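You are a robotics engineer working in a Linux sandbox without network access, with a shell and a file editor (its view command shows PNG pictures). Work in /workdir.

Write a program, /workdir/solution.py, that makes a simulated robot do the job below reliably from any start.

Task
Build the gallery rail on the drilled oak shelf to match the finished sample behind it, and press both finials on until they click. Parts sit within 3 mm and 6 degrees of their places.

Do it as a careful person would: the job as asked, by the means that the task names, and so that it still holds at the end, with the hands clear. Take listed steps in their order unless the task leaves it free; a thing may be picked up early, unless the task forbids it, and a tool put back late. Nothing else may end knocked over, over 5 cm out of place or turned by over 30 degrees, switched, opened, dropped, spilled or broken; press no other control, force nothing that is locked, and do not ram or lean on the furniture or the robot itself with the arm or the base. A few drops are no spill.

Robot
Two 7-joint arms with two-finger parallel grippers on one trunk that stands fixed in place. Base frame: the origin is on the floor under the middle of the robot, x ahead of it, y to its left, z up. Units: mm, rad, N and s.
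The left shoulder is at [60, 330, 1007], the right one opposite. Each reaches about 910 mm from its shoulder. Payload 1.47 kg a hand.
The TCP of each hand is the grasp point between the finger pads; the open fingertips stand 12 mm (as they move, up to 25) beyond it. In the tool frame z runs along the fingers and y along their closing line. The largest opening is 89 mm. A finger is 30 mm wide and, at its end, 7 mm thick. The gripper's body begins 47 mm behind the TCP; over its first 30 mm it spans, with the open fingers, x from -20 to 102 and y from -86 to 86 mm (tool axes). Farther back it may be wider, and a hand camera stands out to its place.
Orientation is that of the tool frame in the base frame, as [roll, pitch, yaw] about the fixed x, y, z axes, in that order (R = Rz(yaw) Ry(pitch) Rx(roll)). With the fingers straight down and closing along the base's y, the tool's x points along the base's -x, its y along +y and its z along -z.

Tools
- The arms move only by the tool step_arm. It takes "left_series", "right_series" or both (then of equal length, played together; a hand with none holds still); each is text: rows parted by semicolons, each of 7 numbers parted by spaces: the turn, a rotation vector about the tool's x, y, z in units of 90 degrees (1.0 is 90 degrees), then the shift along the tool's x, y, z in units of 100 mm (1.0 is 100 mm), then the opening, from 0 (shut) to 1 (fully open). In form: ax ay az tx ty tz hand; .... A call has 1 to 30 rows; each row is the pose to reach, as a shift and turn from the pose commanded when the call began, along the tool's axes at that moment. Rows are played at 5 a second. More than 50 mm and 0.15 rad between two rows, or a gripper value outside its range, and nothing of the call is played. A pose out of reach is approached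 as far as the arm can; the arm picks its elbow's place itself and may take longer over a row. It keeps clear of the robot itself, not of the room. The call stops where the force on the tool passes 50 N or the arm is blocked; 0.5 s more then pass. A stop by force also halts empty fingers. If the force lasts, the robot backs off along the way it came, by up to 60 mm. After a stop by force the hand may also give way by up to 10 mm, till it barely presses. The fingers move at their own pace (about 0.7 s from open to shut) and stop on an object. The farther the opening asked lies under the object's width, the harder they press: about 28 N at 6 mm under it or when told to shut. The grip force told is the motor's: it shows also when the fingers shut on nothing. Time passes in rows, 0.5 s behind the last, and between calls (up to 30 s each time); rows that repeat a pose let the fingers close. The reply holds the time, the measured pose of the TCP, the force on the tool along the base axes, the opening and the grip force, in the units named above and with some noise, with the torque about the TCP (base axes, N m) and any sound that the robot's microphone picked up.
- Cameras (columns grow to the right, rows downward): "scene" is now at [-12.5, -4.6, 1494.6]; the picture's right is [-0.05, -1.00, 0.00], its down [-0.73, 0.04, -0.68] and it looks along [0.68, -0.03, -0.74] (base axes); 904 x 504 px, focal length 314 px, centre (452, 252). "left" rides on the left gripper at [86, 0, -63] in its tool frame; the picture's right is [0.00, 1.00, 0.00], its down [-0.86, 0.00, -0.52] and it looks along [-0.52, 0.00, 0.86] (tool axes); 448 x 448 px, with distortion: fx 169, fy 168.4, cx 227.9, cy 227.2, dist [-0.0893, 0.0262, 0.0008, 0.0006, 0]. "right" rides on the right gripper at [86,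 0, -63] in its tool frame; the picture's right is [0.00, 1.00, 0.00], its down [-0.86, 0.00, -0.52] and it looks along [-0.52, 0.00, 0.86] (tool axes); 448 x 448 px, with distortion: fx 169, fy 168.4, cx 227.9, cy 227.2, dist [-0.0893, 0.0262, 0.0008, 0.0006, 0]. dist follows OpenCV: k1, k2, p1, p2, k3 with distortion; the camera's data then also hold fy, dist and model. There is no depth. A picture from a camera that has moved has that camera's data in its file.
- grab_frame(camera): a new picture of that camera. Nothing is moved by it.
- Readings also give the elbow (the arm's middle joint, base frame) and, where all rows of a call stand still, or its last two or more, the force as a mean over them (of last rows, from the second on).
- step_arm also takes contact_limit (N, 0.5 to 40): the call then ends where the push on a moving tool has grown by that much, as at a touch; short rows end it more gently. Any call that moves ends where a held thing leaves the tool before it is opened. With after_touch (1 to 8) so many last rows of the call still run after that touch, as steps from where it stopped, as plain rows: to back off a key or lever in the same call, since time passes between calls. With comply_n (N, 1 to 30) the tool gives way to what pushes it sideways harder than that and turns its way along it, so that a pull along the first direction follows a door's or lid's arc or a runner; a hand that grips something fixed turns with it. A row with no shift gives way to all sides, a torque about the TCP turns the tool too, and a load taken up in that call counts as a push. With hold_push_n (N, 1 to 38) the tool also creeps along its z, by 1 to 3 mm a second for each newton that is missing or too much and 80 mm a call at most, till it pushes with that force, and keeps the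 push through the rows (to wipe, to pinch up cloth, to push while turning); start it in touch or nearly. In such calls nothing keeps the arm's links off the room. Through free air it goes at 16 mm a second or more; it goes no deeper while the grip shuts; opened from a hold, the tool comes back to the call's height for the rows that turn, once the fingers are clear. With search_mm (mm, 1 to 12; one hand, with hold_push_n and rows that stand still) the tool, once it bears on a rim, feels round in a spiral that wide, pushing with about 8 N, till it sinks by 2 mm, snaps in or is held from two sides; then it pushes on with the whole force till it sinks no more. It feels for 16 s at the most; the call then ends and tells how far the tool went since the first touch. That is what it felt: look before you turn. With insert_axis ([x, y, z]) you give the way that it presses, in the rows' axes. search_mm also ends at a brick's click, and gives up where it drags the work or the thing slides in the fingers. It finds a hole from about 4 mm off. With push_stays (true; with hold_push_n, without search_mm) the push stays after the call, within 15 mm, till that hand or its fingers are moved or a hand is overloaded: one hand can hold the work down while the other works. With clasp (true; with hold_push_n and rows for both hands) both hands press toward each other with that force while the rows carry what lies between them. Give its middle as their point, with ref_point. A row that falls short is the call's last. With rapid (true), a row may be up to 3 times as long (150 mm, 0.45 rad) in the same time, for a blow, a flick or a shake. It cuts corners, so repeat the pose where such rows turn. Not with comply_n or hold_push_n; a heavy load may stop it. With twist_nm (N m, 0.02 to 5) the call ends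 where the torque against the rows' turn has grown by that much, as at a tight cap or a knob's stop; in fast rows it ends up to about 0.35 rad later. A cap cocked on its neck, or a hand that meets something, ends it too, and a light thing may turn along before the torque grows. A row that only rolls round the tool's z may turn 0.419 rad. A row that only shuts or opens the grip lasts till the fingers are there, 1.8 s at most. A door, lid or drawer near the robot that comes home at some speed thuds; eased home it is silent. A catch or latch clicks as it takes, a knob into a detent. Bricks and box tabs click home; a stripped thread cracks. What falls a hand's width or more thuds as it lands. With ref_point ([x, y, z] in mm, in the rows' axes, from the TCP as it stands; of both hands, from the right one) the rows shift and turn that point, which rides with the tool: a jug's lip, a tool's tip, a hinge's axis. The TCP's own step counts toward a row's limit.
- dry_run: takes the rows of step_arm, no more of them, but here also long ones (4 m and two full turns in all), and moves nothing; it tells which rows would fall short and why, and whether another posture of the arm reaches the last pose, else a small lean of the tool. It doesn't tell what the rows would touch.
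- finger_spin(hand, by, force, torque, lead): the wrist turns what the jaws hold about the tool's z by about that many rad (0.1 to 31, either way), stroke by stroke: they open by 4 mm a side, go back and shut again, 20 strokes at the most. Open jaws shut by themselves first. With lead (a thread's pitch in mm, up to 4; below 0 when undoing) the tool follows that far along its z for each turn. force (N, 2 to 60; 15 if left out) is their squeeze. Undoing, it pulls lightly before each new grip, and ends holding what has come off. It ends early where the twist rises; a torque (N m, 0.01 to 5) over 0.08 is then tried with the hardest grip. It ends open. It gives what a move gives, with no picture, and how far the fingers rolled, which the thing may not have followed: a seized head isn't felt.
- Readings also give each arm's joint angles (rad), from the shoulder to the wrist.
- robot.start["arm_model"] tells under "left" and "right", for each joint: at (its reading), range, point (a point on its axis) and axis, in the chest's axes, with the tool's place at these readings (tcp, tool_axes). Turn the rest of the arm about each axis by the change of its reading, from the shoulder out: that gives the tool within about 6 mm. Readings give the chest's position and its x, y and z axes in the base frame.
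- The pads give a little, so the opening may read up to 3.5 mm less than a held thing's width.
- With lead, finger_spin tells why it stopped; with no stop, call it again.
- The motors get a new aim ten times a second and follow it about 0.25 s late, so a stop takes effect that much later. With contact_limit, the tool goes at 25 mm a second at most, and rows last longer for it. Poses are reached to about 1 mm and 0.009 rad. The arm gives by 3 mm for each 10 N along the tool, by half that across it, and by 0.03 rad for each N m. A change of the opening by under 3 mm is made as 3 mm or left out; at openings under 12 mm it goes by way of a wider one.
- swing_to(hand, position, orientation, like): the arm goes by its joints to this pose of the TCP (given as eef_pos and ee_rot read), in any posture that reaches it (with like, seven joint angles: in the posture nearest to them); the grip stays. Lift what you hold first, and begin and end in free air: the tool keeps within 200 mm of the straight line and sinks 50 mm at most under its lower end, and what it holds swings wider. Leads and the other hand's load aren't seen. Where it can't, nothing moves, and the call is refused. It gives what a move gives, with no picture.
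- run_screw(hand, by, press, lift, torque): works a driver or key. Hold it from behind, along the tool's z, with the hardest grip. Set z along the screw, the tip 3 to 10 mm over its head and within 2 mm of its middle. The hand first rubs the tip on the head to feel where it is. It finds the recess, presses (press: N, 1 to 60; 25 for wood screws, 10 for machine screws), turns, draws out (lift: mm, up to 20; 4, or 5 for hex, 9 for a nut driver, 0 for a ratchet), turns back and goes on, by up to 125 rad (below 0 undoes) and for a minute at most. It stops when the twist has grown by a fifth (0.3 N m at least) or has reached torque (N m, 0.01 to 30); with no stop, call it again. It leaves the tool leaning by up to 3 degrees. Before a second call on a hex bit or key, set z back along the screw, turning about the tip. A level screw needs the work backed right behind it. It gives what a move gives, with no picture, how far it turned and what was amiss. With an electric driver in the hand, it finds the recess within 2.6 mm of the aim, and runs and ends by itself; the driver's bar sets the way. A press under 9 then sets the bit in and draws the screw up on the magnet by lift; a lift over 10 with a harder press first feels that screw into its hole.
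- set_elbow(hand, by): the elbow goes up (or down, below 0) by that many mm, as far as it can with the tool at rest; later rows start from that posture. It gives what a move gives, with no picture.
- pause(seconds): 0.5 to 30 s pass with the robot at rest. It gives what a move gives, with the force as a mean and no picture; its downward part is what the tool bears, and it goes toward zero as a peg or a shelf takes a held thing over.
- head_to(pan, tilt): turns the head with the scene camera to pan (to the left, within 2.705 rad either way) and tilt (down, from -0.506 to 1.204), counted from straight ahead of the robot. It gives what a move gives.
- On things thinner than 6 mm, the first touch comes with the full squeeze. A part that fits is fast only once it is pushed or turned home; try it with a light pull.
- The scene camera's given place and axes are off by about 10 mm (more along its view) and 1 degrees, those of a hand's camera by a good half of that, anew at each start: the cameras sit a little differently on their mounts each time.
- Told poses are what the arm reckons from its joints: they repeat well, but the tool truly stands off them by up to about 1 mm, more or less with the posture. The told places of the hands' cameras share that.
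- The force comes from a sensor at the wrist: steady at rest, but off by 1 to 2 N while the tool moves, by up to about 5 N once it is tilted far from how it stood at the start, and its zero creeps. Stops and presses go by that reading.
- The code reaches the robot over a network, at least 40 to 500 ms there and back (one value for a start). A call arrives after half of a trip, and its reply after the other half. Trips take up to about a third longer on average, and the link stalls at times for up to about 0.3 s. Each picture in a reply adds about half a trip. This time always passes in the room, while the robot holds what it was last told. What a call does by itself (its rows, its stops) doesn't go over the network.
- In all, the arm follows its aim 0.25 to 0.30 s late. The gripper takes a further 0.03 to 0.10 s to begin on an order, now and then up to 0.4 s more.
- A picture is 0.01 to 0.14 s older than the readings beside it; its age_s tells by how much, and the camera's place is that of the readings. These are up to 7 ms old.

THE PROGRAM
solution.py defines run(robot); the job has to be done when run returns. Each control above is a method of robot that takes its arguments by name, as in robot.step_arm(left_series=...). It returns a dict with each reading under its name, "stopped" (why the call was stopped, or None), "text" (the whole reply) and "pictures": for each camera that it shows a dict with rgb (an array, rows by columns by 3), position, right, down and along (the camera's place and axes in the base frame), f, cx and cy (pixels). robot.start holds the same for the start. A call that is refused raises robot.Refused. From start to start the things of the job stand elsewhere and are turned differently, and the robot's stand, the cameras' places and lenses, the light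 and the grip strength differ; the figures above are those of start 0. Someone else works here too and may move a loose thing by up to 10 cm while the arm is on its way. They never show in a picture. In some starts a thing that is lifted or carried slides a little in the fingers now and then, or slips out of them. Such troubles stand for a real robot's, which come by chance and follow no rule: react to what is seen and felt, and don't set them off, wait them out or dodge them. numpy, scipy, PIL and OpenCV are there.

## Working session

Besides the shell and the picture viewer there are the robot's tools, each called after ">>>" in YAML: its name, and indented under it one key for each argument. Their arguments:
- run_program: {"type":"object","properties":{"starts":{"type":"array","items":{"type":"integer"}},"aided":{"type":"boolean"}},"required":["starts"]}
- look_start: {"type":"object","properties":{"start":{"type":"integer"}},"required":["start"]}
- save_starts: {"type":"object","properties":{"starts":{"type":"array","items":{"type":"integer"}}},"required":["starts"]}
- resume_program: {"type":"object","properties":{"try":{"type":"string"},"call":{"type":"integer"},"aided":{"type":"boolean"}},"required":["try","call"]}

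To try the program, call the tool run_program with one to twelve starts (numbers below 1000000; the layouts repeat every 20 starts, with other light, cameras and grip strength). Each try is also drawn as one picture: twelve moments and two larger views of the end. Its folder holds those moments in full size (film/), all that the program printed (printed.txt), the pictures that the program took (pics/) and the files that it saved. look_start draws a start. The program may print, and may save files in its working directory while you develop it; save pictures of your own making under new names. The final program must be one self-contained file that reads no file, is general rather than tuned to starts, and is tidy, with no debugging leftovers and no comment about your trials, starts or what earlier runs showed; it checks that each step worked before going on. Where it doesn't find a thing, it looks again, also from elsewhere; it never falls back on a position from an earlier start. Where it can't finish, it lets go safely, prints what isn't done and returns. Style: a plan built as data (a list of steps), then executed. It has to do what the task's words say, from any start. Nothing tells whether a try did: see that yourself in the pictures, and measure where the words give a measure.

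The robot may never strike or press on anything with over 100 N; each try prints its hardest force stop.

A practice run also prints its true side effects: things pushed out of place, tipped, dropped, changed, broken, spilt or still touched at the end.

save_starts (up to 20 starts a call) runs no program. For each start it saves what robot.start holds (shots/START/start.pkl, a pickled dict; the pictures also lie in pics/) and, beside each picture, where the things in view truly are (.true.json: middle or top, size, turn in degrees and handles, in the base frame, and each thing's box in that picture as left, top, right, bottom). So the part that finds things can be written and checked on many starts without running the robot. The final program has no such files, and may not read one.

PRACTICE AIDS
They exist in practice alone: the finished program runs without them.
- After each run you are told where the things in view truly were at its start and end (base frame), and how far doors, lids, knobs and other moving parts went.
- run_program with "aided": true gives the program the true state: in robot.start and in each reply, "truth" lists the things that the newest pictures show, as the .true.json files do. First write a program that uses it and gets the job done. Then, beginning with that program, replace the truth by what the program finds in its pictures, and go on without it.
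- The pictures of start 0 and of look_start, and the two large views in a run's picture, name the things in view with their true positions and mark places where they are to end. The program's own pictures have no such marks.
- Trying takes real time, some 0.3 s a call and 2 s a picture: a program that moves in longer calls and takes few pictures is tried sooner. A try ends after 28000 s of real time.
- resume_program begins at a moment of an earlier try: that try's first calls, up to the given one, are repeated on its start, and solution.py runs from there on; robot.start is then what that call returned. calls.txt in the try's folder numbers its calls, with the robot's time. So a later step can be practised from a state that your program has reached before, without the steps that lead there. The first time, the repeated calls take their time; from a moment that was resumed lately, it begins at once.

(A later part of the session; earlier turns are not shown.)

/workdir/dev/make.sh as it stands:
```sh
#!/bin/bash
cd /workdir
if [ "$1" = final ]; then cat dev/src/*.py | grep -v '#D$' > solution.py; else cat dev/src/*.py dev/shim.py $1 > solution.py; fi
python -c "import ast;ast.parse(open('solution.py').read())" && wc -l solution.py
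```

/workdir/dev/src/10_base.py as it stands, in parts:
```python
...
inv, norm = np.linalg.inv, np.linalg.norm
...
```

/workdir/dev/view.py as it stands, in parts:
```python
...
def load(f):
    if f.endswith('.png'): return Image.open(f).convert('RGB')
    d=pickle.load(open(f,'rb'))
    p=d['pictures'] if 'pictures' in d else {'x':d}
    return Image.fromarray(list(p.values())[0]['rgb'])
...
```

```bash
cd /workdir; cat dev/src/60_bench.py dev/src/70_work.py dev/src/90_run.py
```

```text
# ---------------------------------------------------------------- the bench: what is where

PARTS = {LONG_RAIL: 1, SHORT_RAIL: 2, POST: 2, SPINDLE: 8, FINIAL: 2}
TABLE_GUESS = 740.0


class Bench:
    """Finds the parts and keeps track of them."""

    def __init__(self, robot):
        self.arms = [Arm(robot, "left"), Arm(robot, "right")]
        self.things, self.shelf, self.rack, self.clutter = [], None, None, None
        self.table = TABLE_GUESS

    @property
    def floor(self):
        """The height that a travelling hand and its load keep above."""
        return self.table + 125

    def others(self, thing):
        return [other for other in self.things if other is not thing]

    def use(self, arm):
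        for other in self.arms:
            if other is not arm:
                other.park(self.floor)

    def look_from(self, arm, position, yaw=None, lean=20, gap=FULL_GAP):
        self.use(arm)
        position = np.array(position, float)
        pose = arm.eye(position, arm.bearing(position) if yaw is None else yaw, lean)
        arm.travel(pose, min(self.floor, pose[2, 3]), gap)
        return arm.look()

    def overview(self, arm, shift=0.0):
        return [self.look_from(arm, (640 + shift, arm.sign * y + shift, self.table + 300)) for y in (400, 130)]

    def survey(self):
        """Finds the shelf, fits each camera's seat on it, then finds the rack and all parts."""
        views = []
        for arm in self.arms:
            arm.park(self.floor)
        for arm in self.arms:
            views += self.calibrate(arm)
        self.find_rack(views)
        self.find_loose(views)
        self.map_clutter(views)

    def calibrate(self, arm):
        for shift in (0, 40, -40):
            views = self.overview(arm, shift)
            level = self.table + SHELF_HEIGHT
            _, middle, yaw = match(woodiness(plan_view(views, level)), 160, 400)
            guesses = [frame((*middle, level), yaw + turn) for turn in (0, 180)]
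            pose, share = best_fit(SHELF, guesses, views[1:], [], np.array([20, 20, 20, 1, 1, 5]), spans=(16, 8, 4, 2))
            note("shelf", steps_of(pose), share)  #D
            if share > 0.8:
                break
        else:
            raise Trouble("the shelf was not found")
        shelf, side = Thing(SHELF, frame((*pose[:2, 3], level), heading(pose[:, 0]))), arm.sign
        close = [self.look_from(arm, shelf.pose[:3, 3] + (x, side * y, z), side * yaw, lean)
                 for x, y, z, yaw, lean in ((-70, 20, 210, -20, 20), (-30, 60, 190, 65, 15),
                                            (0, 80, 170, -15, -12), (-50, 90, 210, -95, 42))]
        shelf.local, share = fit(shelf, views[1:] + close, [], np.array([10, 10, 10, 0.2, 0.2, 5]),
                                 spans=(16, 8, 4, 2, 2), mount_spread=np.array([8, 8, 15, 1, 1, 1]))
        note("calibrated", arm.side, steps_of(shelf.pose), share, steps_of(arm.mount))  #D
        if share < 0.7:
            raise Trouble(f"the {arm.side} camera could not be fitted to the shelf")
        if self.shelf is None:
            self.shelf, self.table = shelf, shelf.pose[2, 3] - SHELF_HEIGHT
            self.things.append(shelf)
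        else:
            arm.offset = self.shelf.pose[:3, 3] - shelf.pose[:3, 3]
            arm.aim = frame(arm.offset) @ arm.aim
            arm.read(arm.reply)
            for view in views:
                view.tool = frame(arm.offset) @ view.tool
        return views

    @staticmethod
    def nearest(views, point, count=1):
        views = [view for view in views if view.shows(np.array([point]))[0]] or views
        return sorted(views, key=lambda view: norm(view.camera[:3, 3] - point))[:count]

    def chart(self, views, height):
        """Where wood shows that no known thing accounts for."""
        chart = woodiness(plan_view(views, self.table + height))
        for thing in self.things:
            blank(chart, thing, 7)
        return chart

    def find_rack(self, views):
        _, middle, yaw = match(self.chart(views, RACK_HEIGHT), 84, 200)
        self.rack = Thing(RACK, frame((*middle, self.table + RACK_HEIGHT), yaw))
        pegs = [Thing(POST, frame(hole), self.rack) for hole in RACK_HOLES]
        view = self.nearest(views, self.rack.middle)[0]
        self.rack.local, share = fit(self.rack, [view], pegs, RESTING)
        note("rack", steps_of(self.rack.pose), share)  #D
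        if share < 0.6:
            raise Trouble("the rack was not found")
        light = [sample(view.rgb, view.pixels(place(peg.pose, np.array([[0, 0, h] for h in (38, 42, 46)])))[None])
                 [..., 0].mean() for peg in pegs]
        note("peg light", np.array(light))  #D
        for index in np.argsort(light)[PARTS[POST]:]:
            pegs[index].kind = SPINDLE
        self.things += [self.rack] + pegs

    def guesses(self, kind, middle, yaw):
        """The ways that a part may rest on the table around a spot."""
        spot = np.array([*middle, self.table])
        if not kind.round:
            return [frame(spot, yaw), frame(spot, yaw + 180)]
        turns = range(0, 360, 45) if kind is FINIAL else (0, 180)
        centre = frame((0, 0, -(kind.foot + kind.top) / 2))
        lying = [frame(spot + (0, 0, kind.radius), yaw + turn, -88 if kind is FINIAL else -90) @ centre
                 for turn in turns]
        return [frame(spot)] + lying if kind is FINIAL else lying

    def find_loose(self, views):
        """Finds the parts that are neither in the rack nor on the shelf."""
        self.things = [thing for thing in self.things if thing.carrier or thing.kind not in PARTS]
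        chart = self.chart(views, 12)
        for kind, count in PARTS.items():
            length = np.ptp(kind.corners[:, 0]) if kind in (FINIAL, SHORT_RAIL, LONG_RAIL) else kind.top - kind.foot
            trial = chart.copy()
            for _ in range(count + 4):
                if sum(thing.kind is kind for thing in self.things) >= count:
                    break
                score, middle, yaw = match(trial, length, kind.width)
                guesses = self.guesses(kind, middle, yaw)
                near = self.nearest(views, guesses[0][:3, 3], 2)
                pose, share = best_fit(kind, guesses, [view for view in near if view.arm is near[0].arm],
                                       self.things, spread=LOOSE, spans=(6, 3, 2, 2))
                note("found?", kind.name, score, steps_of(pose), share)  #D
                blank(trial, Thing(kind, guesses[0]), 7)
                if share > 0.5:
                    self.things.append(Thing(kind, pose))
                    blank(chart, self.things[-1], 7)

    def map_clutter(self, views):
        """Charts whatever is neither table, mat nor a known thing."""
        rgb = plan_view(views, self.table)
        grey = np.median(rgb[..., 1])
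        clutter = np.uint8((woodiness(rgb) > 0.8) | (rgb[..., 1] > 1.6 * grey))
        for thing in self.things:
            blank(clutter, thing, 35)
        self.clutter = cv2.morphologyEx(clutter, cv2.MORPH_OPEN, np.ones((5, 5), np.uint8)) > 0

    def room(self, points, ignore=None):
        """How far points on the table lie from anything that is not bare table."""
        bare = np.uint8(~self.clutter)
        for thing in self.others(ignore):
            blank(bare, thing, 0)
        distance = ndimage.distance_transform_edt(np.pad(bare, 1)) * CELL
        return ndimage.map_coordinates(distance, ((points[:, :2] - AREA[0]) / CELL + 1).T, order=1)

    def refresh(self, thing, views, spread=None):
        """Measures a resting thing anew; tells whether it is about where it was believed to be."""
        others = [other for other in self.others(thing) if other is not thing.carrier or thing.kind is SHORT_RAIL]
        pose, share = fit(thing, views, others, RESTING if spread is None else spread)
        note("refresh", thing.kind.name, steps_of(frame(-thing.middle) @ pose @ inv(thing.pose) @ frame(thing.middle)), share)  #D
        if share > 0.55:
            thing.put(pose, thing.carrier)
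        return share > 0.55


# ---------------------------------------------------------------- handling

HOVER = 55.0
ENTRY = {SPINDLE: 10.0, POST: 10.0, SHORT_RAIL: 24.0, LONG_RAIL: 17.0, FINIAL: 10.0}


class Builder(Bench):
    """Moves parts to their places."""

    # ------------------------------------------------------------ choosing how

    def hindrance(self, arm, tools, thing, around):
        """How awkward each of a stack of tool poses is for holding a thing: reach, wrist and room for the hand."""
        cost = np.maximum(arm.strain(tools), arm.strain(raised(tools, HOVER)))
        cost[cost > 1.5] = np.inf
        width = thing.kind.width
        shut = place(tools, np.vstack([corners(box) for box in hand_boxes(width)]))
        clear = shut[..., 2] - self.table
        for base in (self.shelf, self.rack):
            clear = np.minimum(clear, box_distance(place(inv(base.pose), shut), base.kind.boxes))
        cost[(clear[:, :64].min(axis=1) < 1.2) | (clear[:, 64:].min(axis=1) < 6)] = np.inf
        left = np.isfinite(cost)
        solid = np.vstack([place(other.pose, other.kind.skin) for other in self.others(thing)])
        cells = AREA[0] + CELL * 4 * np.argwhere(self.clutter[::4, ::4] & ~ndimage.binary_erosion(self.clutter[::4, ::4]))
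        unknown = np.vstack([np.c_[cells, np.full(len(cells), self.table + height)] for height in (50, 100, 150)])
        for points, least, wanted in ((solid, 1.5, 8.0), (unknown, -np.inf, 12.0)):
            points = points[norm(points[:, :2] - around[:2], axis=1) < 200]
            if len(points) and left.any():
                gap = box_distance(place(inv(tools[left]), points), hand_boxes(width + OPEN_BY)).min(axis=1)
                cost[left] += np.where(gap < least, np.inf, np.minimum(np.maximum(0, 1 - gap / wanted) ** 2, 3))
        return cost

    def access(self, thing, spot, ways):
        """For each arm and grip, the best pose of the tool with the thing at a spot, and its hindrance."""
        tools = standings(spot)[None] @ np.array([way.local for way in ways])[:, None]
        costs, poses = [], []
        for arm in self.arms:
            cost = self.hindrance(arm, tools.reshape(-1, 4, 4), thing, spot.middle).reshape(tools.shape[:2])
            cost += (arm.posture(tools)[2] / 200) ** 2
            costs.append(cost.min(axis=1))
            poses.append(tools[np.arange(len(ways)), cost.argmin(axis=1)])
        return np.array(costs), np.array(poses)

    def stops(self, thing):
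        """Where a part can be set down on its way, to be taken anew."""
        kind = thing.kind
        if kind is LONG_RAIL:
            height = PEG_BODY + RAIL_HEIGHT * 0.75
            return [Thing(kind, frame((x, 5, height), 90, 1.1), self.shelf) for x in (0, 30, 55)]
        if kind is SHORT_RAIL:
            spots = [Thing(kind, frame((18 * np.cos(np.radians(yaw)) ** 2, y, 0), yaw), self.shelf)
                     for y in (-72, 0, 72) for yaw in range(0, 360, 30)]
            return [spot for spot in spots if self.is_free(spot, thing)]
        if kind is FINIAL:
            points = np.array([(x, y, self.table) for x in (540, 590) for y in (-80, 0, 80)])
            return [Thing(kind, frame(point)) for point in points[self.room(points, thing) > 35]]
        spots = [Thing(kind, frame(hole), self.shelf) for hole in SHELF.holes]
        return [spot for spot in spots if self.is_free(spot, thing)]

    def is_free(self, spot, thing):
        solid = [place(other.pose, other.kind.skin) for other in self.others(thing) if other.kind in PARTS]
        return box_distance(place(inv(spot.pose), np.vstack(solid)), spot.kind.boxes).min() > 6

    def route(self, things, goals, stops):
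        """The first leg of the easiest way for one of the things to one of the goals."""
        best = (np.inf, None)
        for lying in {is_lying(thing) for thing in things}:
            group = [thing for thing in things if is_lying(thing) == lying]
            ways = grips(group[0].kind, lying)
            drawback = np.array([way.cost for way in ways])
            ends = [(goal, 0.0, self.access(group[0], goal, ways)) for goal in goals]
            starts = [(thing, self.access(thing, thing, ways)) for thing in group]
            for relay in (False, True):
                if relay and best[0] > RELAY_COST:
                    onward = grips(group[0].kind, False)
                    final = np.min([self.access(group[0], goal, onward)[0] for goal in goals], axis=0)
                    final = final + [way.cost for way in onward]
                    ends = []
                    for stop in stops(group[0]):
                        there = self.access(group[0], stop, onward)
                        rest = RELAY_COST + (there[0] + final).min()
                        ends.append((stop, rest, self.access(group[0], stop, ways) if lying else there))
                for (thing, (take_cost, takes)), (end, rest, (leave_cost, leaves)) in itertools.product(starts, ends):
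                    cost = take_cost + leave_cost + drawback + rest
                    index = np.unravel_index(np.argmin(cost), cost.shape)
                    if cost[index] < best[0]:
                        take = inv(thing.pose) @ takes[index]
                        goal = Thing(end.kind, end.local, end.carrier)
                        goal.put(leaves[index] @ inv(take), end.carrier)
                        best = (cost[index], Leg(self.arms[index[0]], thing, take, goal, end))
        if best[1] is None:
            raise Trouble(f"no way to bring the {things[0].kind.name} to its place")
        leg = best[1]  #D
        note("route %.2f" % best[0], leg.arm.side, leg.thing.kind.name, leg.thing.middle, tool_angles(leg.thing.pose @ leg.take), "grip", leg.take[:3, 3], "->", leg.goal.middle, tool_angles(leg.goal.pose @ leg.take), "final" if leg.leave in goals else "relay")  #D
        return best[1]

    # ------------------------------------------------------------ taking

    def pick(self, arm, thing, grip):
        kind = thing.kind
        self.use(arm)
        arm.travel(raised(thing.pose @ grip, HOVER), self.floor, FULL_GAP)
        views = [arm.look()]
        pegged = kind in (SPINDLE, POST) and thing.carrier
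        if thing.carrier and not self.refresh(thing.carrier, views):
            raise Trouble(f"the {thing.carrier.kind.name} is not where it was")
        if not pegged and not self.refresh(thing, views, LOOSE):
            raise Trouble(f"the {kind.name} is not where it was")
        goal = thing.pose @ grip
        above = max(place(thing.pose, kind.corners)[:, 2].max() - place(goal, PAD)[:, 2].min(), 0) + 4
        arm.follow([raised(goal, above + 8)], kind.width + OPEN_BY, stride=15)
        arm.settle(raised(goal, above), PAD.mean(axis=0), 0.6)
        if not arm.rise(goal[2, 3] - arm.pose[2, 3], stride=5, contact_limit=6):
            note("touched at", arm.pose[2, 3] - goal[2, 3], arm.force)  #D
            if arm.pose[2, 3] - goal[2, 3] > 3.5:
                raise Trouble(f"the fingers met something above the {kind.name}")
            arm.rise(1.5)
        arm.grip(0)
        note("gripped", arm.opening, arm.force, steps_of(inv(goal) @ arm.pose))  #D
        if not kind.width - 2.5 < arm.opening < kind.width + 6:
            raise Trouble(f"the fingers did not close on the {kind.name}")
        thing.put(thing.pose, arm)
        arm.load = thing
        arm.follow([raised(arm.aim, 4), raised(arm.aim, 14), raised(arm.aim, 40)])

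    def check_load(self, arm, toward):
        """Looks at the held part over bare table, to learn how it sits in the fingers."""
        thing = arm.load
        if arm.opening < thing.kind.width - 2.5:
            raise Trouble(f"the {thing.kind.name} slipped out")
        high = raised(arm.aim, max(0, self.floor - place(thing.pose, thing.kind.corners)[:, 2].min()))
        if thing.kind.round:
            shifts = np.array([(x, y, 0) for x in range(-260, 261, 20) for y in range(-400, 401, 20)], float)
            eye, middle = (high @ arm.mount)[:3, 3], (high @ inv(arm.pose) @ frame(thing.middle))[:3, 3]
            behind = eye + (middle - eye) * (eye[2] - self.table) / (eye[2] - middle[2])
            poses = np.array([frame(shift) @ high for shift in shifts])
            cost = (norm(shifts, axis=1) + norm(middle + shifts - toward, axis=1) + 100 * arm.strain(poses)
                    + 20 * np.maximum(0, 45 - self.room(behind + shifts, thing)))
            high = poses[np.argmin(cost)]
        arm.travel(high, self.floor)
        view = arm.look()
        pivot = view.tool @ frame((0, 0, fingertip(thing.kind.width) - 9))
        fits = [fit(thing, [view], self.others(thing), spread, pivot) for spread in IN_HAND]
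        for pose, share in fits:  #D
            note("in hand", steps_of(inv(pivot) @ pose @ inv(thing.pose) @ pivot), share)  #D
        pose, share = fits[0] if fits[0][1] > fits[1][1] - 0.08 else fits[1]
        if share > 0.5:
            thing.put(pose, arm)

    # ------------------------------------------------------------ putting

    def put_down(self, arm, goal, entry):
        """Lowers the load onto its place; entry is the height above it at which pins and holes first meet."""
        thing = arm.load
        arm.travel(raised(goal.pose @ inv(thing.local), HOVER), self.floor)
        if goal.carrier and not self.refresh(goal.carrier, [arm.look()]):
            raise Trouble("the shelf is not where it was")
        key = place(thing.local, np.array([[0, 0, thing.kind.foot]]))[0]
        for shift in RETRIES if entry else RETRIES[:1]:
            pose = frame((*shift, 0)) @ goal.pose @ inv(thing.local)
            arm.settle(raised(pose, entry + 4), key, 0.35 if entry else 2, 0.1 if thing.kind is LONG_RAIL else 0.3)
            before = steps_of(inv(goal.pose) @ thing.pose)  #D
            arm.rise(-entry - 8, stride=2, contact_limit=4)
            height = thing.pose[2, 3] - goal.pose[2, 3]
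            note("put", shift, "from", before, "to", steps_of(inv(goal.pose) @ thing.pose), "F", arm.force, arm.opening)  #D
            if height < 4 or (thing.kind is FINIAL and height < 7):
                return
            arm.rise(entry + 4 - height)
        raise Trouble(f"the {thing.kind.name} would not go onto its place")

    def let_go(self, arm, spot):
        thing, arm.load = arm.load, None
        thing.local, thing.carrier = spot.local, spot.carrier
        arm.grip(thing.kind.width + OPEN_BY)
        arm.rise(45)

    def bring(self, kind, goals, done):
        """Brings a part of a kind that is not yet done to one of the goal poses on the shelf."""
        goals = [Thing(kind, goal, self.shelf) for goal in goals]
        things = [thing for thing in self.things if thing.kind is kind and thing not in done]
        for _ in range(3):
            leg = self.route(things, goals, self.stops)
            final = leg.leave in goals
            self.pick(leg.arm, leg.thing, leg.take)
            self.check_load(leg.arm, leg.goal.middle)
            self.put_down(leg.arm, leg.goal, ENTRY[kind] if final or kind in (SPINDLE, POST) else 0.0)
            if final and kind is FINIAL:
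                self.press(leg.arm, leg.goal)
            self.let_go(leg.arm, leg.goal)
            things = [leg.thing]
            if final:
                return leg.thing
        raise Trouble(f"the {kind.name} did not reach its place")

    def press(self, arm, goal):
        for limit in (10, 20, 30, 40):
            arm.rise(-15, stride=1.5, contact_limit=limit)
            note("press", limit, arm.load.pose[2, 3] - goal.pose[2, 3], arm.force, arm.opening, arm.reply["text"][:200] if "click" in arm.reply["text"] else "")  #D
            if "click" in arm.reply["text"]:
                break
        arm.rise(0.3 * max(0, arm.force[2]))


OPEN_BY, RELAY_COST = 16.0, 2.0
PAD = np.array([[-15.0, 0, 25], [15, 0, 25]])
IN_HAND = np.array([[0.6, 0.8, 0.6, 0.3, 0.7, 0.3], [5, 0.8, 5, 0.3, 10, 0.3]])
RETRIES = [(0, 0), (0, 0)] + [(1.6 * x, 1.6 * y) for x, y in RING[::4].round(2)]


# ---------------------------------------------------------------- the job

def make_plan(bench):
    """The steps, as (what is done, kind of part, its possible poses on the shelf)."""
    holes = sorted(SHELF.holes, key=lambda hole: -norm(place(bench.shelf.pose, hole[None])[0] - bench.rack.middle))
    is_corner = [hole[0] < 0 and abs(hole[1]) > 150 for hole in holes]
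    plan = [("stand a post", POST, [frame(hole)]) if corner else ("stand a spindle", SPINDLE, [frame(hole)])
            for hole, corner in zip(holes, is_corner)]
    plan += [("lay a short rail", SHORT_RAIL, [frame((0, y, PEG_BODY))]) for y in (-180, 180)]
    plan += [("lay the long rail", LONG_RAIL, [frame((-62, 0, PEG_BODY), yaw) for yaw in (90, -90)])]
    plan += [("press a finial on", FINIAL, [frame((-62, y, PEG_BODY + RAIL_HEIGHT))]) for y in (-180, 180)]
    return plan


def run(robot):
    robot = _Log(robot)  #D
    builder, done = Builder(robot), []
    try:
        builder.survey()
        for name, kind, goals in make_plan(builder):
            note("=====", name, goals[0][:3, 3])  #D
            done.append(builder.bring(kind, goals, done))
    except Trouble as trouble:
        print("Not done:", trouble)
    else:
        for arm in builder.arms:
            arm.park(builder.floor)
    robot.dump()  #D
```

```bash
cd /workdir; dev/make.sh; cat dev/off.py; cat dev/view.py; ls runs
```

```text
1027 solution.py
import sys,glob,pickle,time
sys.path.insert(0,'/workdir/dev')
src=''.join(open(f).read() for f in sorted(glob.glob('/workdir/dev/src/*.py')))
exec(compile(src+open('/workdir/dev/shim.py').read(),'core','exec'))
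from PIL import Image, ImageDraw
np.set_printoptions(precision=2,suppress=True,linewidth=170)
class FakeRobot:
    def __init__(s,start): s.start=start
S0=pickle.load(open('/workdir/shots/0/start.pkl','rb'))
class Run:
    def __init__(s,d):
        s.d=d; s.arms={}; s.raw={}
        for f in sorted(glob.glob(d+'/v*.pkl')):
            r=pickle.load(open(f,'rb')); n=int(f[-7:-4]); s.raw[n]=r
            side=list(r['pictures'])[0]
            if side!='scene' and side not in s.arms:
                st=dict(r['state']); st['pictures']=r['pictures']; st['arm_model']=S0['arm_model']
                s.arms[side]=Arm(FakeRobot(st),side)
    def side(s,n): return list(s.raw[n]['pictures'])[0]
    def view(s,n):
        r=s.raw[n]; a=s.arms[s.side(n)]; a.read(r['state']); return View(a,r['pictures'][a.side])
    def truth(s,n=0):
        T=s.raw[n]['truth']; return T['things'] if isinstance(T,dict) else T
def draw(view,things,others=(),scale=2,crop=None,span=2):
    im=Image.fromarray(np.clip(view.rgb*1.4,0,255).astype(np.uint8))
    l,t=0,0
    if crop is not None:
        l,t=int(crop[0]),int(crop[1]); im=im.crop(tuple(int(c) for c in crop))
    im=im.resize((im.width*scale,im.height*scale),Image.BICUBIC); D=ImageDraw.Draw(im)
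    for th in things:
        m=find_edges(view,th,th.pose,[o for o in others if o is not th],span)
        if m is None: continue
        for p,n,o,c in zip(m.pixels,m.normals,m.offsets,m.clear):
            q=(p-[l,t]+0.5)*scale; D.ellipse([q[0]-.8,q[1]-.8,q[0]+.8,q[1]+.8],fill=(0,255,255) if c else (255,0,0))
            if c and scale>3:
                q=(p+n*o-[l,t]+0.5)*scale; D.point([q[0],q[1]],fill=(255,255,0))
    return im
def sheet(ims,cols,out='/workdir/dev/v.png'):
    w=max(i.width for i in ims); h=max(i.height for i in ims)
    W=Image.new('RGB',(w*min(cols,len(ims)),h*((len(ims)+cols-1)//cols)))
    for i,im in enumerate(ims): W.paste(im,((i%cols)*w,(i//cols)*h))
    W.save(out)
def calib(r,ns):
    t=r.truth()[0]; V=[r.view(n) for n in ns]
    sh=Thing(SHELF,frame((*t['centre'][:2],761),t['yaw']+90))
    sh.local,share=fit(sh,V,[],np.array([10,10,10,.2,.2,5]),spans=(14,8,4,2,2),mount_spread=np.array([8,8,15,1,1,1]))
    return sh
def around(v,p,w):
    c=v.pixels(np.array([p]))[0]; return (c[0]-w,c[1]-w,c[0]+w,c[1]+w)
import sys, pickle, numpy as np
from PIL import Image, ImageDraw
def load(f):
    if f.endswith('.png'): return Image.open(f).convert('RGB')
    d=pickle.load(open(f,'rb'))
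    p=d['pictures'] if 'pictures' in d else {'x':d}
    return Image.fromarray(list(p.values())[0]['rgb'])
def sheet(files, scale=2, cols=2, crop=None, rot=True, out='dev/v.png'):
    ims=[]
    for f in files:
        im=load(f)
        if crop: im=im.crop(crop)
        if rot: im=im.rotate(180)
        im=im.resize((int(im.width*scale),int(im.height*scale)),Image.BICUBIC)
        ImageDraw.Draw(im).text((4,4),f.split('/')[-1],fill=(255,255,0))
        ims.append(im)
    w=max(i.width for i in ims); h=max(i.height for i in ims)
    W=Image.new('RGB',(w*min(cols,len(ims)),h*((len(ims)+cols-1)//cols)))
    for i,im in enumerate(ims): W.paste(im,((i%cols)*w,(i//cols)*h))
    W.save(out)
if __name__=='__main__':
    import argparse
    a=argparse.ArgumentParser(); a.add_argument('f',nargs='+'); a.add_argument('-s',type=float,default=2); a.add_argument('-c',type=int,default=2); a.add_argument('--crop'); a.add_argument('--norot',action='store_true'); a.add_argument('-o',default='dev/v.png')
    a=a.parse_args()
    sheet(a.f,a.s,a.c,tuple(map(int,a.crop.split(','))) if a.crop else None,not a.norot,a.o)
002_start1
003_start0
004_start0
005_start0
006_start0
007_start0
008_start0
009_start1
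010_start100
010_start101
010_start103
010_start118
```

>>> run_program:
  starts: [100]
  aided: true

```text
start 100: the program ran to its end; ended at 216 s after 131 calls; force stops 0; side effects: none; picture: runs/011_start100/film.png
truly, at the start (base frame, mm): drilled oak shelf middle [745.0, -10.0, 751.0], turned -90.0 degrees; turned spindle middle [676.0, 371.0, 781.0], turned -90.0 degrees; turned spindle middle [676.0, 335.0, 781.0], turned -90.0 degrees; turned spindle middle [676.0, 299.0, 781.0], turned -90.0 degrees; turned spindle middle [676.0, 263.0, 781.0], turned -90.0 degrees; turned spindle middle [724.0, 371.0, 781.0], turned -90.0 degrees; turned spindle middle [724.0, 335.0, 781.0], turned -90.0 degrees; turned spindle middle [724.0, 299.0, 781.0], turned -90.0 degrees; turned spindle middle [724.0, 263.0, 781.0], turned -90.0 degrees; dark corner post middle [676.0, 407.0, 788.0], turned -90.0 degrees; short top rail middle [755.0, -305.0, 747.0], turned -81.0 degrees; dark corner post middle [724.0, 407.0, 788.0], turned -90.0 degrees; short top rail middle [716.0, -395.0, 747.0], turned -108.0 degrees; long top rail middle [561.0, -3.0, 747.0], turned -90.0 degrees; dark finial middle [597.0, -241.0, 752.0], turned -67.0 degrees; dark finial middle [640.0, -312.0, 752.0], turned -112.0 degrees
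truly, at the end (base frame, mm): drilled oak shelf middle [745.0, -10.0, 751.0], turned -90.0 degrees; turned spindle middle [676.0, 371.0, 781.0], turned -90.0 degrees; turned spindle middle [622.0, -28.0, 750.0], turned 56.0 degrees; turned spindle middle [683.0, -118.0, 784.0], turned -176.0 degrees; turned spindle middle [805.0, -190.0, 784.0], turned -83.0 degrees; turned spindle middle [724.0, 371.0, 781.0], turned -90.0 degrees; turned spindle middle [724.0, 335.0, 781.0], turned -90.0 degrees; turned spindle middle [724.0, 299.0, 781.0], turned -90.0 degrees; turned spindle middle [745.0, -190.0, 784.0], turned 176.0 degrees; dark corner post middle [683.0, -190.0, 791.0], turned -77.0 degrees; short top rail middle [755.0, -305.0, 747.0], turned -81.0 degrees; dark corner post middle [724.0, 407.0, 788.0], turned -90.0 degrees; short top rail middle [716.0, -395.0, 747.0], turned -108.0 degrees; long top rail middle [561.0, -3.0, 747.0], turned -90.0 degrees; dark finial middle [597.0, -241.0, 752.0], turned -67.0 degrees; dark finial middle [640.0, -312.0, 752.0], turned -112.0 degrees
Not done: the left arm did not get where it was sent
```

```bash
cd /workdir; cat runs/011_start100/log.txt; ls runs/011_start100 | head -20
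```

```text
[c8 v2 t13] shelf [744.11  -9.   779.13  -0.37  -0.38  -0.02] 0.98
[c16 v6 t28] calibrated left [745.44  -8.83 761.87   0.09  -0.1   -0.14] 0.91 [ 84.56  -0.28 -48.51 -24.53 -24.96  87.61]
[c22 v8 t36] shelf [744.94 -18.56 734.49  -0.19  -0.18  -0.39] 0.99
[c30 v12 t51] calibrated right [744.82 -10.72 760.42  -0.19   0.08  -0.01] 0.97 [ 91.42  -6.65 -76.41 -24.62 -24.53  87.29]
[c30 v12 t51] rack [699.71 336.56 758.39   0.01  -0.01  -0.19] 0.99
[c30 v12 t51] peg light [ 99.22 102.29 102.37 104.4   41.08  87.29  84.15  90.31  63.92  43.42]
[c30 v12 t51] found? long rail 0.80 [561.73  -0.66 740.84   0.01   0.02  89.42] 0.97
[c30 v12 t51] found? short rail 0.99 [ 716.51 -393.47  741.24   -0.      0.02  -17.91] 0.97
[c30 v12 t51] found? short rail 0.97 [ 755.28 -304.19  740.81   -0.     -0.      8.83] 0.97
[c30 v12 t51] found? finial 1.00 [ 597.7  -239.09  742.27   -0.      0.      1.54] 0.96
[c30 v12 t51] found? finial 1.00 [ 640.93 -310.75  742.44    0.      0.     15.12] 0.95
[c30 v12 t51] ===== stand a spindle [  60. -180.    0.]
[c30 v12 t51] route 1.40 right spindle [675.48 264.63 781.37] [59.81 41.01  0.01] grip [ -8.2  -14.23  51.9 ] -> [ 804.99 -189.03  784.7 ] [49.86 41.1   0.09] final
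[c32 v13 t60] refresh rack [ 1.02 -0.42  0.57 -0.01 -0.01  0.2 ] 0.99
[c36 v13 t66] gripped 12.80 [-0.1 -0.3  0. ] [-0.23 -0.4   0.07  0.11  0.02  0.1 ]
[c39 v14 t70] in hand [-0.11 -0.86 -0.05 -0.01  0.11 -0.02] 0.45
[c39 v14 t70] in hand [-1.33 -0.55  1.22 -0.    0.35 -0.01] 0.42
[c41 v15 t74] refresh shelf [-0.12 -0.24  0.62 -0.2   0.14  0.14] 0.99
[c47 v15 t81] put (0, 0) from [-0.    0.28 14.43 -0.04 -0.14 -0.2 ] to [-0.21  0.06  6.49 -0.14 -0.09 -0.26] F [ 0.   0.1 -0.1] 12.30
[c50 v15 t85] put (0, 0) from [ 0.03 -0.22 14.09 -0.14 -0.09 -0.26] to [ 0.04 -0.2   6.39 -0.14 -0.09 -0.26] F [ 0.  -0.3 -0.2] 12.30
[c53 v15 t88] put (np.float64(1.6), np.float64(0.0)) from [ 1.35  0.32 14.3  -0.14 -0.09 -0.26] to [ 1.78  0.3   8.3  -0.14 -0.09 -0.26] F [ 0.1 -0.1  0.1] 12.30
[c58 v15 t94] put (np.float64(0.8), np.float64(1.3920000000000001)) from [ 0.52  1.26 13.7  -0.16 -0.12 -0.3 ] to [ 0.73  1.3   8.   -0.16 -0.12 -0.3 ] F [-0.4 -0.1  0.2] 12.30
[c61 v15 t98] put (np.float64(-0.8), np.float64(1.3920000000000001)) from [-1.05  1.32 13.39 -0.14 -0.09 -0.26] to [-0.5   1.12  7.89 -0.14 -0.09 -0.26] F [ 0.  -0.4  0.2] 12.30
[c64 v15 t102] put (np.float64(-1.6), np.float64(0.0)) from [-1.89 -0.34 14.29 -0.14 -0.09 -0.2 ] to [-0.97 -0.52 -1.47 -0.22 -0.45 -0.34] F [ 1.4 -0.4 -1.1] 12.30
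[c66 v15 t105] ===== stand a spindle [   0. -180.    0.]
[c66 v15 t105] route 1.57 left spindle [724.74 264.14 781.96] [50.01 41.01  0.01] grip [-10.55 -12.59  51.9 ] -> [ 745.38 -189.02  785.84] [-50.    40.96  -0.11] final
[c70 v16 t113] refresh rack [-0.92  0.32  0.48 -0.09  0.05 -0.1 ] 0.98
[c75 v16 t121] gripped 12.80 [ 0.  -0.3  0.2] [ 0.22  0.26 -0.39  0.1   0.05  0.01]
[c78 v17 t124] in hand [ 0.29  0.14  0.72  0.02 -0.82  0.02] 0.86
[c78 v17 t124] in hand [-3.04  0.07  3.63 -0.   -0.86 -0.  ] 0.98
[c80 v18 t129] refresh shelf [ 1.39  0.57 -0.57  0.08  0.01 -0.15] 0.94
[c83 v18 t134] put (0, 0) from [-0.22  0.25 14.44  0.16  0.15  0.24] to [ 0.44 -0.07  3.51  0.02  0.16  0.16] F [-0.2  0.3 -0.1] 12.80
[c85 v18 t138] ===== stand a post [ -62. -180.    0.]
[c85 v18 t138] route 0.48 left post [675.95 408.55 789.35] [-50.09  26.97  -0.09] grip [-7.28  8.68 46.37] -> [ 684.25 -188.29  792.08] [-40.16  26.94  -0.03] final
[c87 v19 t143] refresh rack [ 0.26  0.05 -1.21  0.07 -0.    0.02] 0.97
[c92 v19 t151] gripped 19.60 [0.1 0.  0.4] [-0.29  0.36 -0.27 -0.03  0.18 -0.03]
[c95 v20 t154] in hand [-0.03 -0.48 -0.11  0.14  0.01  0.05] 0.84
[c95 v20 t154] in hand [ 0.59 -0.49 -0.58  0.17 -0.24  0.07] 0.83
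[c97 v21 t158] refresh shelf [-0.38 -0.6   0.53  0.01 -0.07 -0.03] 0.99
[c99 v21 t162] put (0, 0) from [ 0.11  0.08 14.1   0.05 -0.14 -0.1 ] to [ 0.94  0.24  7.    0.05 -0.14 -0.1 ] F [-0.5 -0.2 -0.1] 19.10
[c102 v21 t167] put (0, 0) from [ 0.09 -0.02 13.5   0.05 -0.14 -0.1 ] to [ 0.31  0.15 -1.    0.05 -0.14 -0.1 ] F [ 0.2 -0.3  0.7] 19.10
[c104 v21 t170] ===== stand a spindle [ -62. -108.    0.]
[c104 v21 t170] route 0.25 left spindle [676.04 300.54 781.25] [49.93 19.97 -0.02] grip [-5.53 -6.55 56.53] -> [ 684.   -116.87  785.49] [-40.18  20.01  -0.03] final
[c106 v22 t175] refresh rack [-0.58  0.17  0.68 -0.06 -0.   -0.01] 0.96
[c110 v22 t181] gripped 12.80 [ 0.4 -0.1  0.1] [ 0.09 -0.61 -0.06  0.18 -0.05 -0.08]
[c113 v23 t184] in hand [ 0.11 -0.44 -0.09 -0.08  0.65 -0.03] 0.91
[c113 v23 t184] in hand [-1.2  -0.46  0.7  -0.11  1.71 -0.04] 0.96
[c115 v24 t189] refresh shelf [-0.11  0.12 -0.17  0.03  0.01 -0.05] 0.95
[c119 v24 t196] put (0, 0) from [-0.33  0.2  13.98 -0.07 -0.12 -0.26] to [ 0.51 -0.15  0.69 -0.03 -0.15 -0.26] F [-0.1 -0.4  0.7] 12.30
[c121 v24 t199] ===== stand a spindle [-62. -36.   0.]
[c121 v24 t199] route 0.12 left spindle [675.51 336.75 781.92] [49.92 11.97 -0.08] grip [-3.41 -4.   57.49] -> [684.1  -44.74 785.26] [-30.23  12.01   0.01] final
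[c123 v25 t204] refresh rack [0.07 0.04 0.03 0.05 0.02 0.  ] 0.96
[c127 v25 t209] gripped 12.80 [-0.3 -0.1  0.5] [ 0.64  0.53 -0.11 -0.21  0.15  0.13]
[c130 v26 t212] in hand [ 0.36  0.61  0.59 -0.27 -0.06 -0.05] 0.94
[c130 v26 t212] in hand [-0.21  0.58  1.16 -0.28  0.03 -0.06] 0.90
calls.txt
film
film.png
log.txt
moves.pkl
pics
printed.txt
solution.py
v000.pkl
v001.pkl
v002.pkl
v003.pkl
v004.pkl
v005.pkl
v006.pkl
v007.pkl
v008.pkl
v009.pkl
v010.pkl
v011.pkl
```

View /workdir/runs/011_start100/film.png

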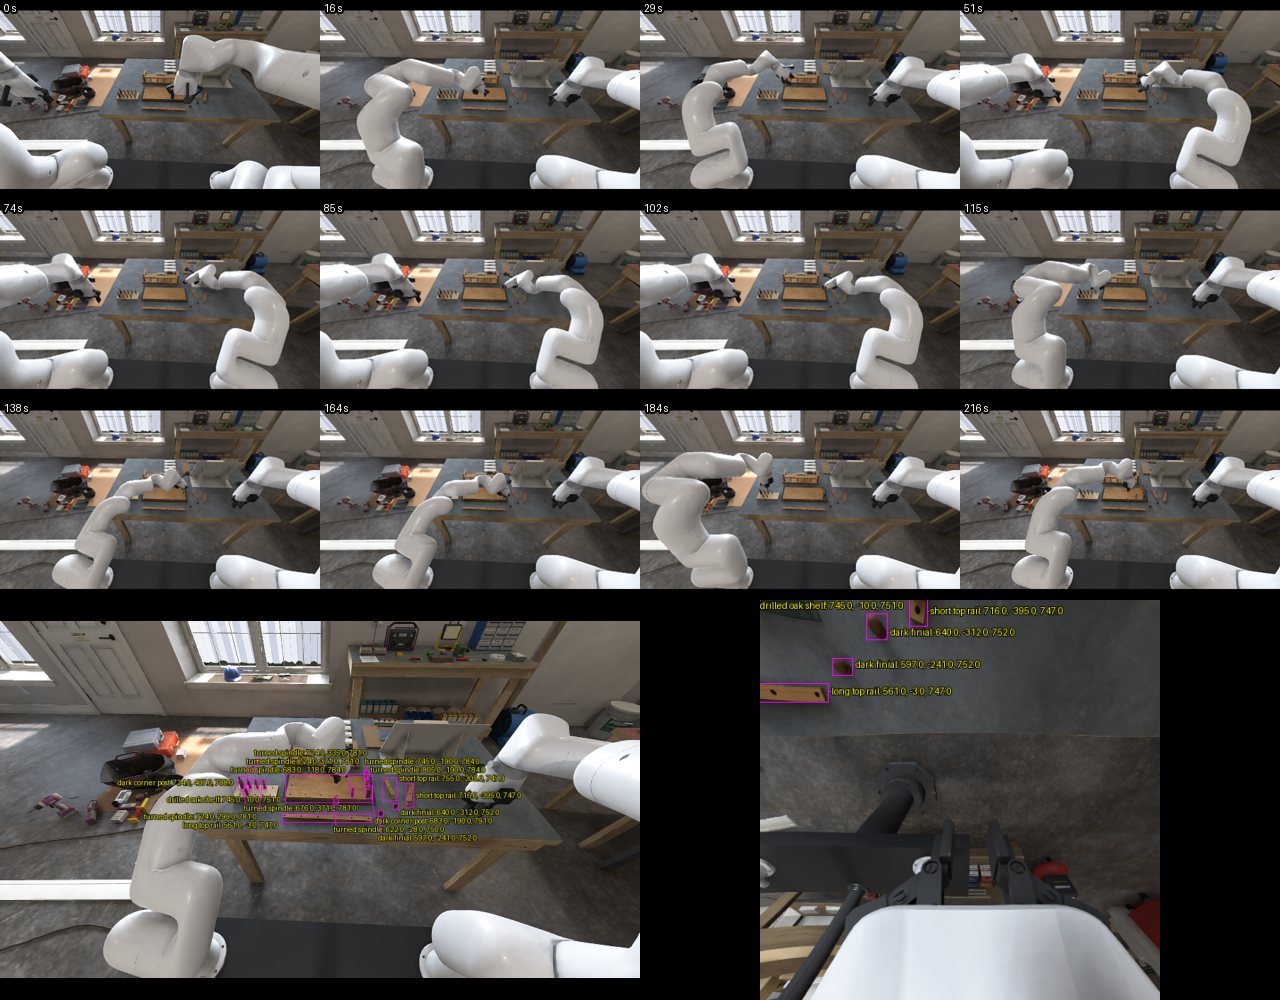

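```bash
cd /workdir; cat > dev/mv.py <<'E'
import sys,pickle,numpy as np
np.set_printoptions(precision=2,suppress=True,linewidth=200)
M=pickle.load(open(sys.argv[1]+'/moves.pkl','rb'))
a,b=int(sys.argv[2]),int(sys.argv[3]); full=len(sys.argv)>4
for c,name,kw,d in M:
    if a<=c<=b:
        s='left' if ('left_series' in kw or kw.get('hand')=='left') else 'right'
        n=kw.get(s+'_series','').count(';')+1
        print(c,name,s,'rows',n,{k:v for k,v in kw.items() if 'series' not in k},'t',d['time'],'pos',d[s+'_eef_pos'],'F',d[s+'_ft_force'],'T',d[s+'_wrist_torque'],'op',d[s+'_opening'],'stop',d['stopped'])
        if full: print('    ',[l for l in d['text'].split('\n') if not l.startswith(('left_','right_','chest','head','time'))], d[s+'_joint angles'])
E
python dev/mv.py runs/011_start100 126 131 f; python dev/mv.py runs/011_start100 42 66 ; python dev/mv.py runs/011_start100 81 84 f;
```

```text
126 step_arm left rows 6 {'contact_limit': 6} t 207.4 pos [672.8, 332.9, 816.4] F [-0.5, -0.2, 0.2] T [0.01, -0.07, 0.01] op 28.8 stop None
     ["left joints allow a turn about the tool's z of: [4.538, -2.618]"] [-0.22, 0.592, 0.302, 1.737, -0.489, 0.756, 1.236]
127 step_arm left rows 4 {} t 209.2 pos [673.0, 332.9, 816.7] F [-0.3, -0.1, 0.5] T [0.0, -0.06, 0.02] op 12.8 stop None
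     ["left joints allow a turn about the tool's z of: [4.538, -2.618]"] [-0.22, 0.592, 0.3, 1.737, -0.489, 0.756, 1.236]
128 step_arm left rows 3 {} t 210.6 pos [672.6, 332.9, 857.0] F [-0.4, 0.0, 0.1] T [0.01, -0.06, 0.0] op 12.8 stop None
     ["left joints allow a turn about the tool's z of: [4.538, -2.618]"] [-0.23, 0.525, 0.321, 1.717, -0.442, 0.836, 1.194]
129 step_arm left rows 6 {} t 212.4 pos [672.5, 332.3, 933.3] F [-0.2, -0.2, 0.2] T [0.02, -0.05, 0.01] op 12.8 stop None
     ["left joints allow a turn about the tool's z of: [4.538, -2.094]"] [-0.234, 0.431, 0.342, 1.632, -0.368, 1.002, 1.124]
131 step_arm left rows 15 {} t 216.3 pos [679.8, -41.8, 874.9] F [-0.1, -0.2, 0.5] T [0.03, -0.01, 0.03] op 0.0 stop stopped in row 15 (left hand): the held thing left the tool; the commanded pose is now the measured one
     ["left joints allow a turn about the tool's z of: [3.491, -3.142]", 'stopped in row 15 (left hand): the held thing left the tool; the commanded pose is now the measured one'] [0.182, 0.927, 0.628, 1.127, -0.586, 1.035, 0.279]
42 step_arm right rows 1 {} t 75.0 pos [793.1, -203.2, 827.3] F [-0.4, 0.1, 0.0] T [0.0, -0.04, -0.04] op 12.3 stop None
43 step_arm right rows 2 {} t 76.0 pos [794.5, -203.6, 828.0] F [-0.3, -0.1, 0.2] T [0.0, -0.02, -0.02] op 12.3 stop None
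44 step_arm right rows 2 {} t 77.0 pos [794.3, -203.4, 827.6] F [0.0, -0.3, 0.1] T [0.02, 0.02, 0.01] op 12.3 stop None
45 step_arm right rows 2 {} t 78.1 pos [793.3, -203.4, 827.4] F [-0.2, -0.2, 0.1] T [0.02, 0.0, 0.01] op 12.3 stop None
46 step_arm right rows 2 {} t 79.1 pos [793.8, -202.9, 827.5] F [-0.3, -0.3, -0.3] T [0.06, -0.04, 0.0] op 12.3 stop None
47 step_arm right rows 9 {'contact_limit': 4} t 81.0 pos [793.6, -203.0, 819.6] F [0.0, 0.1, -0.1] T [-0.02, 0.0, -0.01] op 12.3 stop stopped in row 7 (right hand): the force on the tool changed by as much as was asked; the commanded pose now lies on the row's line, as far along as the tool got
48 step_arm right rows 1 {} t 81.8 pos [793.5, -202.2, 827.3] F [-0.2, -0.1, -0.2] T [0.03, -0.04, -0.01] op 12.3 stop None
49 step_arm right rows 1 {} t 82.7 pos [793.8, -203.3, 827.2] F [-0.3, -0.2, -0.1] T [0.03, -0.03, -0.02] op 12.3 stop None
50 step_arm right rows 10 {'contact_limit': 4} t 84.7 pos [793.8, -203.3, 819.5] F [0.0, -0.3, -0.2] T [0.01, 0.01, 0.0] op 12.3 stop stopped in row 7 (right hand): the force on the tool changed by as much as was asked; the commanded pose now lies on the row's line, as far along as the tool got
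51 step_arm right rows 1 {} t 85.5 pos [793.8, -203.1, 827.3] F [-0.2, -0.4, 0.3] T [0.02, 0.01, 0.01] op 12.3 stop None
52 step_arm right rows 1 {} t 86.4 pos [795.2, -203.0, 827.4] F [-0.5, -0.3, 0.0] T [0.04, -0.05, -0.02] op 12.3 stop None
53 step_arm right rows 9 {'contact_limit': 4} t 88.3 pos [795.6, -203.1, 821.4] F [0.1, -0.1, 0.1] T [0.03, -0.04, -0.01] op 12.3 stop stopped in row 7 (right hand): the force on the tool changed by as much as was asked; the commanded pose now lies on the row's line, as far along as the tool got
54 step_arm right rows 1 {} t 89.2 pos [795.2, -203.2, 826.6] F [0.0, 0.0, 0.1] T [-0.01, 0.01, -0.01] op 12.3 stop None
55 step_arm right rows 1 {} t 90.0 pos [793.9, -201.8, 826.6] F [0.1, -0.1, 0.1] T [0.01, 0.02, 0.01] op 12.3 stop None
56 step_arm right rows 2 {} t 91.0 pos [795.0, -202.0, 826.7] F [-0.1, -0.1, 0.0] T [0.02, 0.0, -0.01] op 12.3 stop None
57 step_arm right rows 2 {} t 92.0 pos [794.5, -201.9, 826.8] F [0.1, -0.1, 0.0] T [0.02, 0.02, 0.02] op 12.3 stop None
58 step_arm right rows 9 {'contact_limit': 4} t 93.9 pos [794.7, -201.9, 821.1] F [-0.4, -0.1, 0.2] T [0.0, -0.04, -0.03] op 12.3 stop stopped in row 6 (right hand): the force on the tool changed by as much as was asked; the commanded pose now lies on the row's line, as far along as the tool got
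59 step_arm right rows 1 {} t 94.8 pos [794.4, -201.7, 826.7] F [-0.3, -0.1, -0.1] T [0.02, -0.03, -0.02] op 12.3 stop None
60 step_arm right rows 1 {} t 95.6 pos [793.0, -201.6, 826.5] F [-0.3, -0.1, 0.0] T [0.01, -0.03, -0.02] op 12.3 stop None
61 step_arm right rows 10 {'contact_limit': 4} t 97.5 pos [793.5, -201.9, 821.0] F [0.0, -0.4, 0.2] T [0.05, -0.02, 0.02] op 12.3 stop stopped in row 6 (right hand): the force on the tool changed by as much as was asked; the commanded pose now lies on the row's line, as far along as the tool got
62 step_arm right rows 1 {} t 98.3 pos [792.6, -201.7, 827.1] F [-0.2, -0.2, 0.2] T [0.01, -0.01, -0.02] op 12.3 stop None
63 step_arm right rows 1 {} t 99.2 pos [791.9, -203.1, 827.4] F [-0.2, 0.3, -0.4] T [0.01, -0.04, -0.03] op 12.3 stop None
64 step_arm right rows 9 {'contact_limit': 4} t 101.7 pos [792.4, -203.3, 811.6] F [1.4, -0.4, -1.1] T [-0.08, 0.02, -0.02] op 12.3 stop stopped in row 9 (right hand): the force on the tool changed by as much as was asked; the commanded pose now lies on the row's line, as far along as the tool got
65 step_arm right rows 4 {} t 103.3 pos [792.2, -203.0, 813.5] F [-0.1, -0.1, -0.2] T [0.04, -0.02, 0.0] op 29.3 stop None
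66 step_arm right rows 1 {} t 105.1 pos [792.1, -203.7, 856.3] F [-0.2, 0.1, -0.2] T [0.0, -0.02, -0.02] op 29.3 stop None
81 step_arm left rows 1 {} t 130.7 pos [736.3, -175.7, 833.1] F [-0.3, -0.2, 0.5] T [0.07, 0.0, 0.03] op 12.8 stop None
     ["left joints allow a turn about the tool's z of: [3.142, -3.665]"] [0.284, 1.311, 0.731, 0.86, -0.764, 0.452, -0.016]
82 step_arm left rows 2 {} t 131.8 pos [735.5, -175.7, 833.4] F [-0.2, 0.0, 0.0] T [0.0, -0.02, 0.03] op 12.8 stop None
     ["left joints allow a turn about the tool's z of: [3.142, -3.665]"] [0.283, 1.307, 0.73, 0.867, -0.764, 0.45, -0.012]
83 step_arm left rows 10 {'contact_limit': 4} t 134.3 pos [735.2, -176.3, 822.5] F [-0.2, 0.3, -0.1] T [0.05, 0.02, 0.02] op 12.8 stop stopped in row 10 (left hand): the force on the tool changed by as much as was asked; the commanded pose now lies on the row's line, as far along as the tool got
     ["left joints allow a turn about the tool's z of: [3.142, -3.665]", "stopped in row 10 (left hand): the force on the tool changed by as much as was asked; the commanded pose now lies on the row's line, as far along as the tool got"] [0.291, 1.328, 0.721, 0.855, -0.763, 0.44, -0.016]
84 step_arm left rows 4 {} t 135.9 pos [735.3, -176.3, 823.0] F [-0.1, 0.0, -0.1] T [-0.02, -0.02, 0.01] op 28.4 stop None
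     ["left joints allow a turn about the tool's z of: [3.142, -3.665]"] [0.291, 1.328, 0.721, 0.853, -0.763, 0.442, -0.016]
```

```bash
cd /workdir; python dev/view.py runs/011_start100/v0{14,17,20,23,26,15}.pkl -s 3 -c 3 --crop 160,170,300,330 --norot; python - <<'E'
import pickle
for n in (13,14,15,16,17,18,22,23,24,25,26):
    r=pickle.load(open('runs/011_start100/v%03d.pkl'%n,'rb'))
    T=r['truth']; T=T['things'] if isinstance(T,dict) else T
    s=list(r['pictures'])[0]; p=r['state'][s+'_eef_pos']
    import numpy as np
    t=min([t for t in T if 'spindle' in t['name']],key=lambda t:np.linalg.norm(np.array(t['centre'])-p))
    print(n,s,p,r['state'][s+'_opening'],t['centre'],{k:v for k,v in t.items() if k in('tilt','yaw')},np.array(t['centre'])-p)
E
```

```text
13 right [606.9, 188.4, 926.0] 12.8 [615.0, 203.0, 898.0] {'yaw': -90.0, 'tilt': 1} [  8.1  14.6 -28. ]
14 right [792.6, -203.7, 866.5] 12.3 [803.0, -191.0, 839.0] {'yaw': -82.0, 'tilt': 3} [ 10.4  12.7 -27.5]
15 left [715.6, 251.4, 866.4] 88.9 [724.0, 263.0, 781.0] {'yaw': -90.0, 'tilt': 0} [  8.4  11.6 -85.4]
16 left [793.1, 252.5, 928.9] 12.8 [804.0, 264.0, 898.0] {'yaw': -90.0, 'tilt': 1} [ 10.9  11.5 -30.9]
17 left [736.1, -176.8, 874.9] 12.8 [746.0, -191.0, 845.0] {'yaw': 170.0, 'tilt': 1} [  9.9 -14.2 -29.9]
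18 left [668.0, 416.6, 861.2] 88.4 [676.0, 371.0, 781.0] {'yaw': -90.0, 'tilt': 0} [  8.  -45.6 -80.2]
22 left [649.3, 294.3, 932.5] 12.8 [655.0, 300.0, 898.0] {'yaw': -89.0, 'tilt': 1} [  5.7   5.7 -34.5]
23 left [677.8, -111.1, 873.6] 12.3 [684.0, -117.0, 838.0] {'yaw': -176.0, 'tilt': 0} [  6.2  -5.9 -35.6]
24 left [671.9, 332.8, 871.4] 88.9 [676.0, 335.0, 781.0] {'yaw': -90.0, 'tilt': 0} [  4.1   2.2 -90.4]
25 left [672.5, 332.3, 933.3] 12.8 [676.0, 335.0, 898.0] {'yaw': -90.0, 'tilt': 0} [  3.5   2.7 -35.3]Traceback (most recent call last):
  File "/workdir/dev/view.py", line 25, in <module>
    sheet(a.f,a.s,a.c,tuple(map(int,a.crop.split(','))) if a.crop else None,not a.norot,a.o)
    ~~~~~^^^^^^^^^^^^^^^^^^^^^^^^^^^^^^^^^^^^^^^^^^^^^^^^^^^^^^^^^^^^^^^^^^^^^^^^^^^^^^^^^^^
  File "/workdir/dev/view.py", line 11, in sheet
    im=load(f)
  File "/workdir/dev/view.py", line 5, in load
    d=pickle.load(open(f,'rb'))
                  ~~~~^^^^^^^^
FileNotFoundError: [Errno 2] No such file or directory: 'runs/011_start100/v026.pkl'
Traceback (most recent call last):
  File "<stdin>", line 3, in <module>
FileNotFoundError: [Errno 2] No such file or directory: 'runs/011_start100/v026.pkl'
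```

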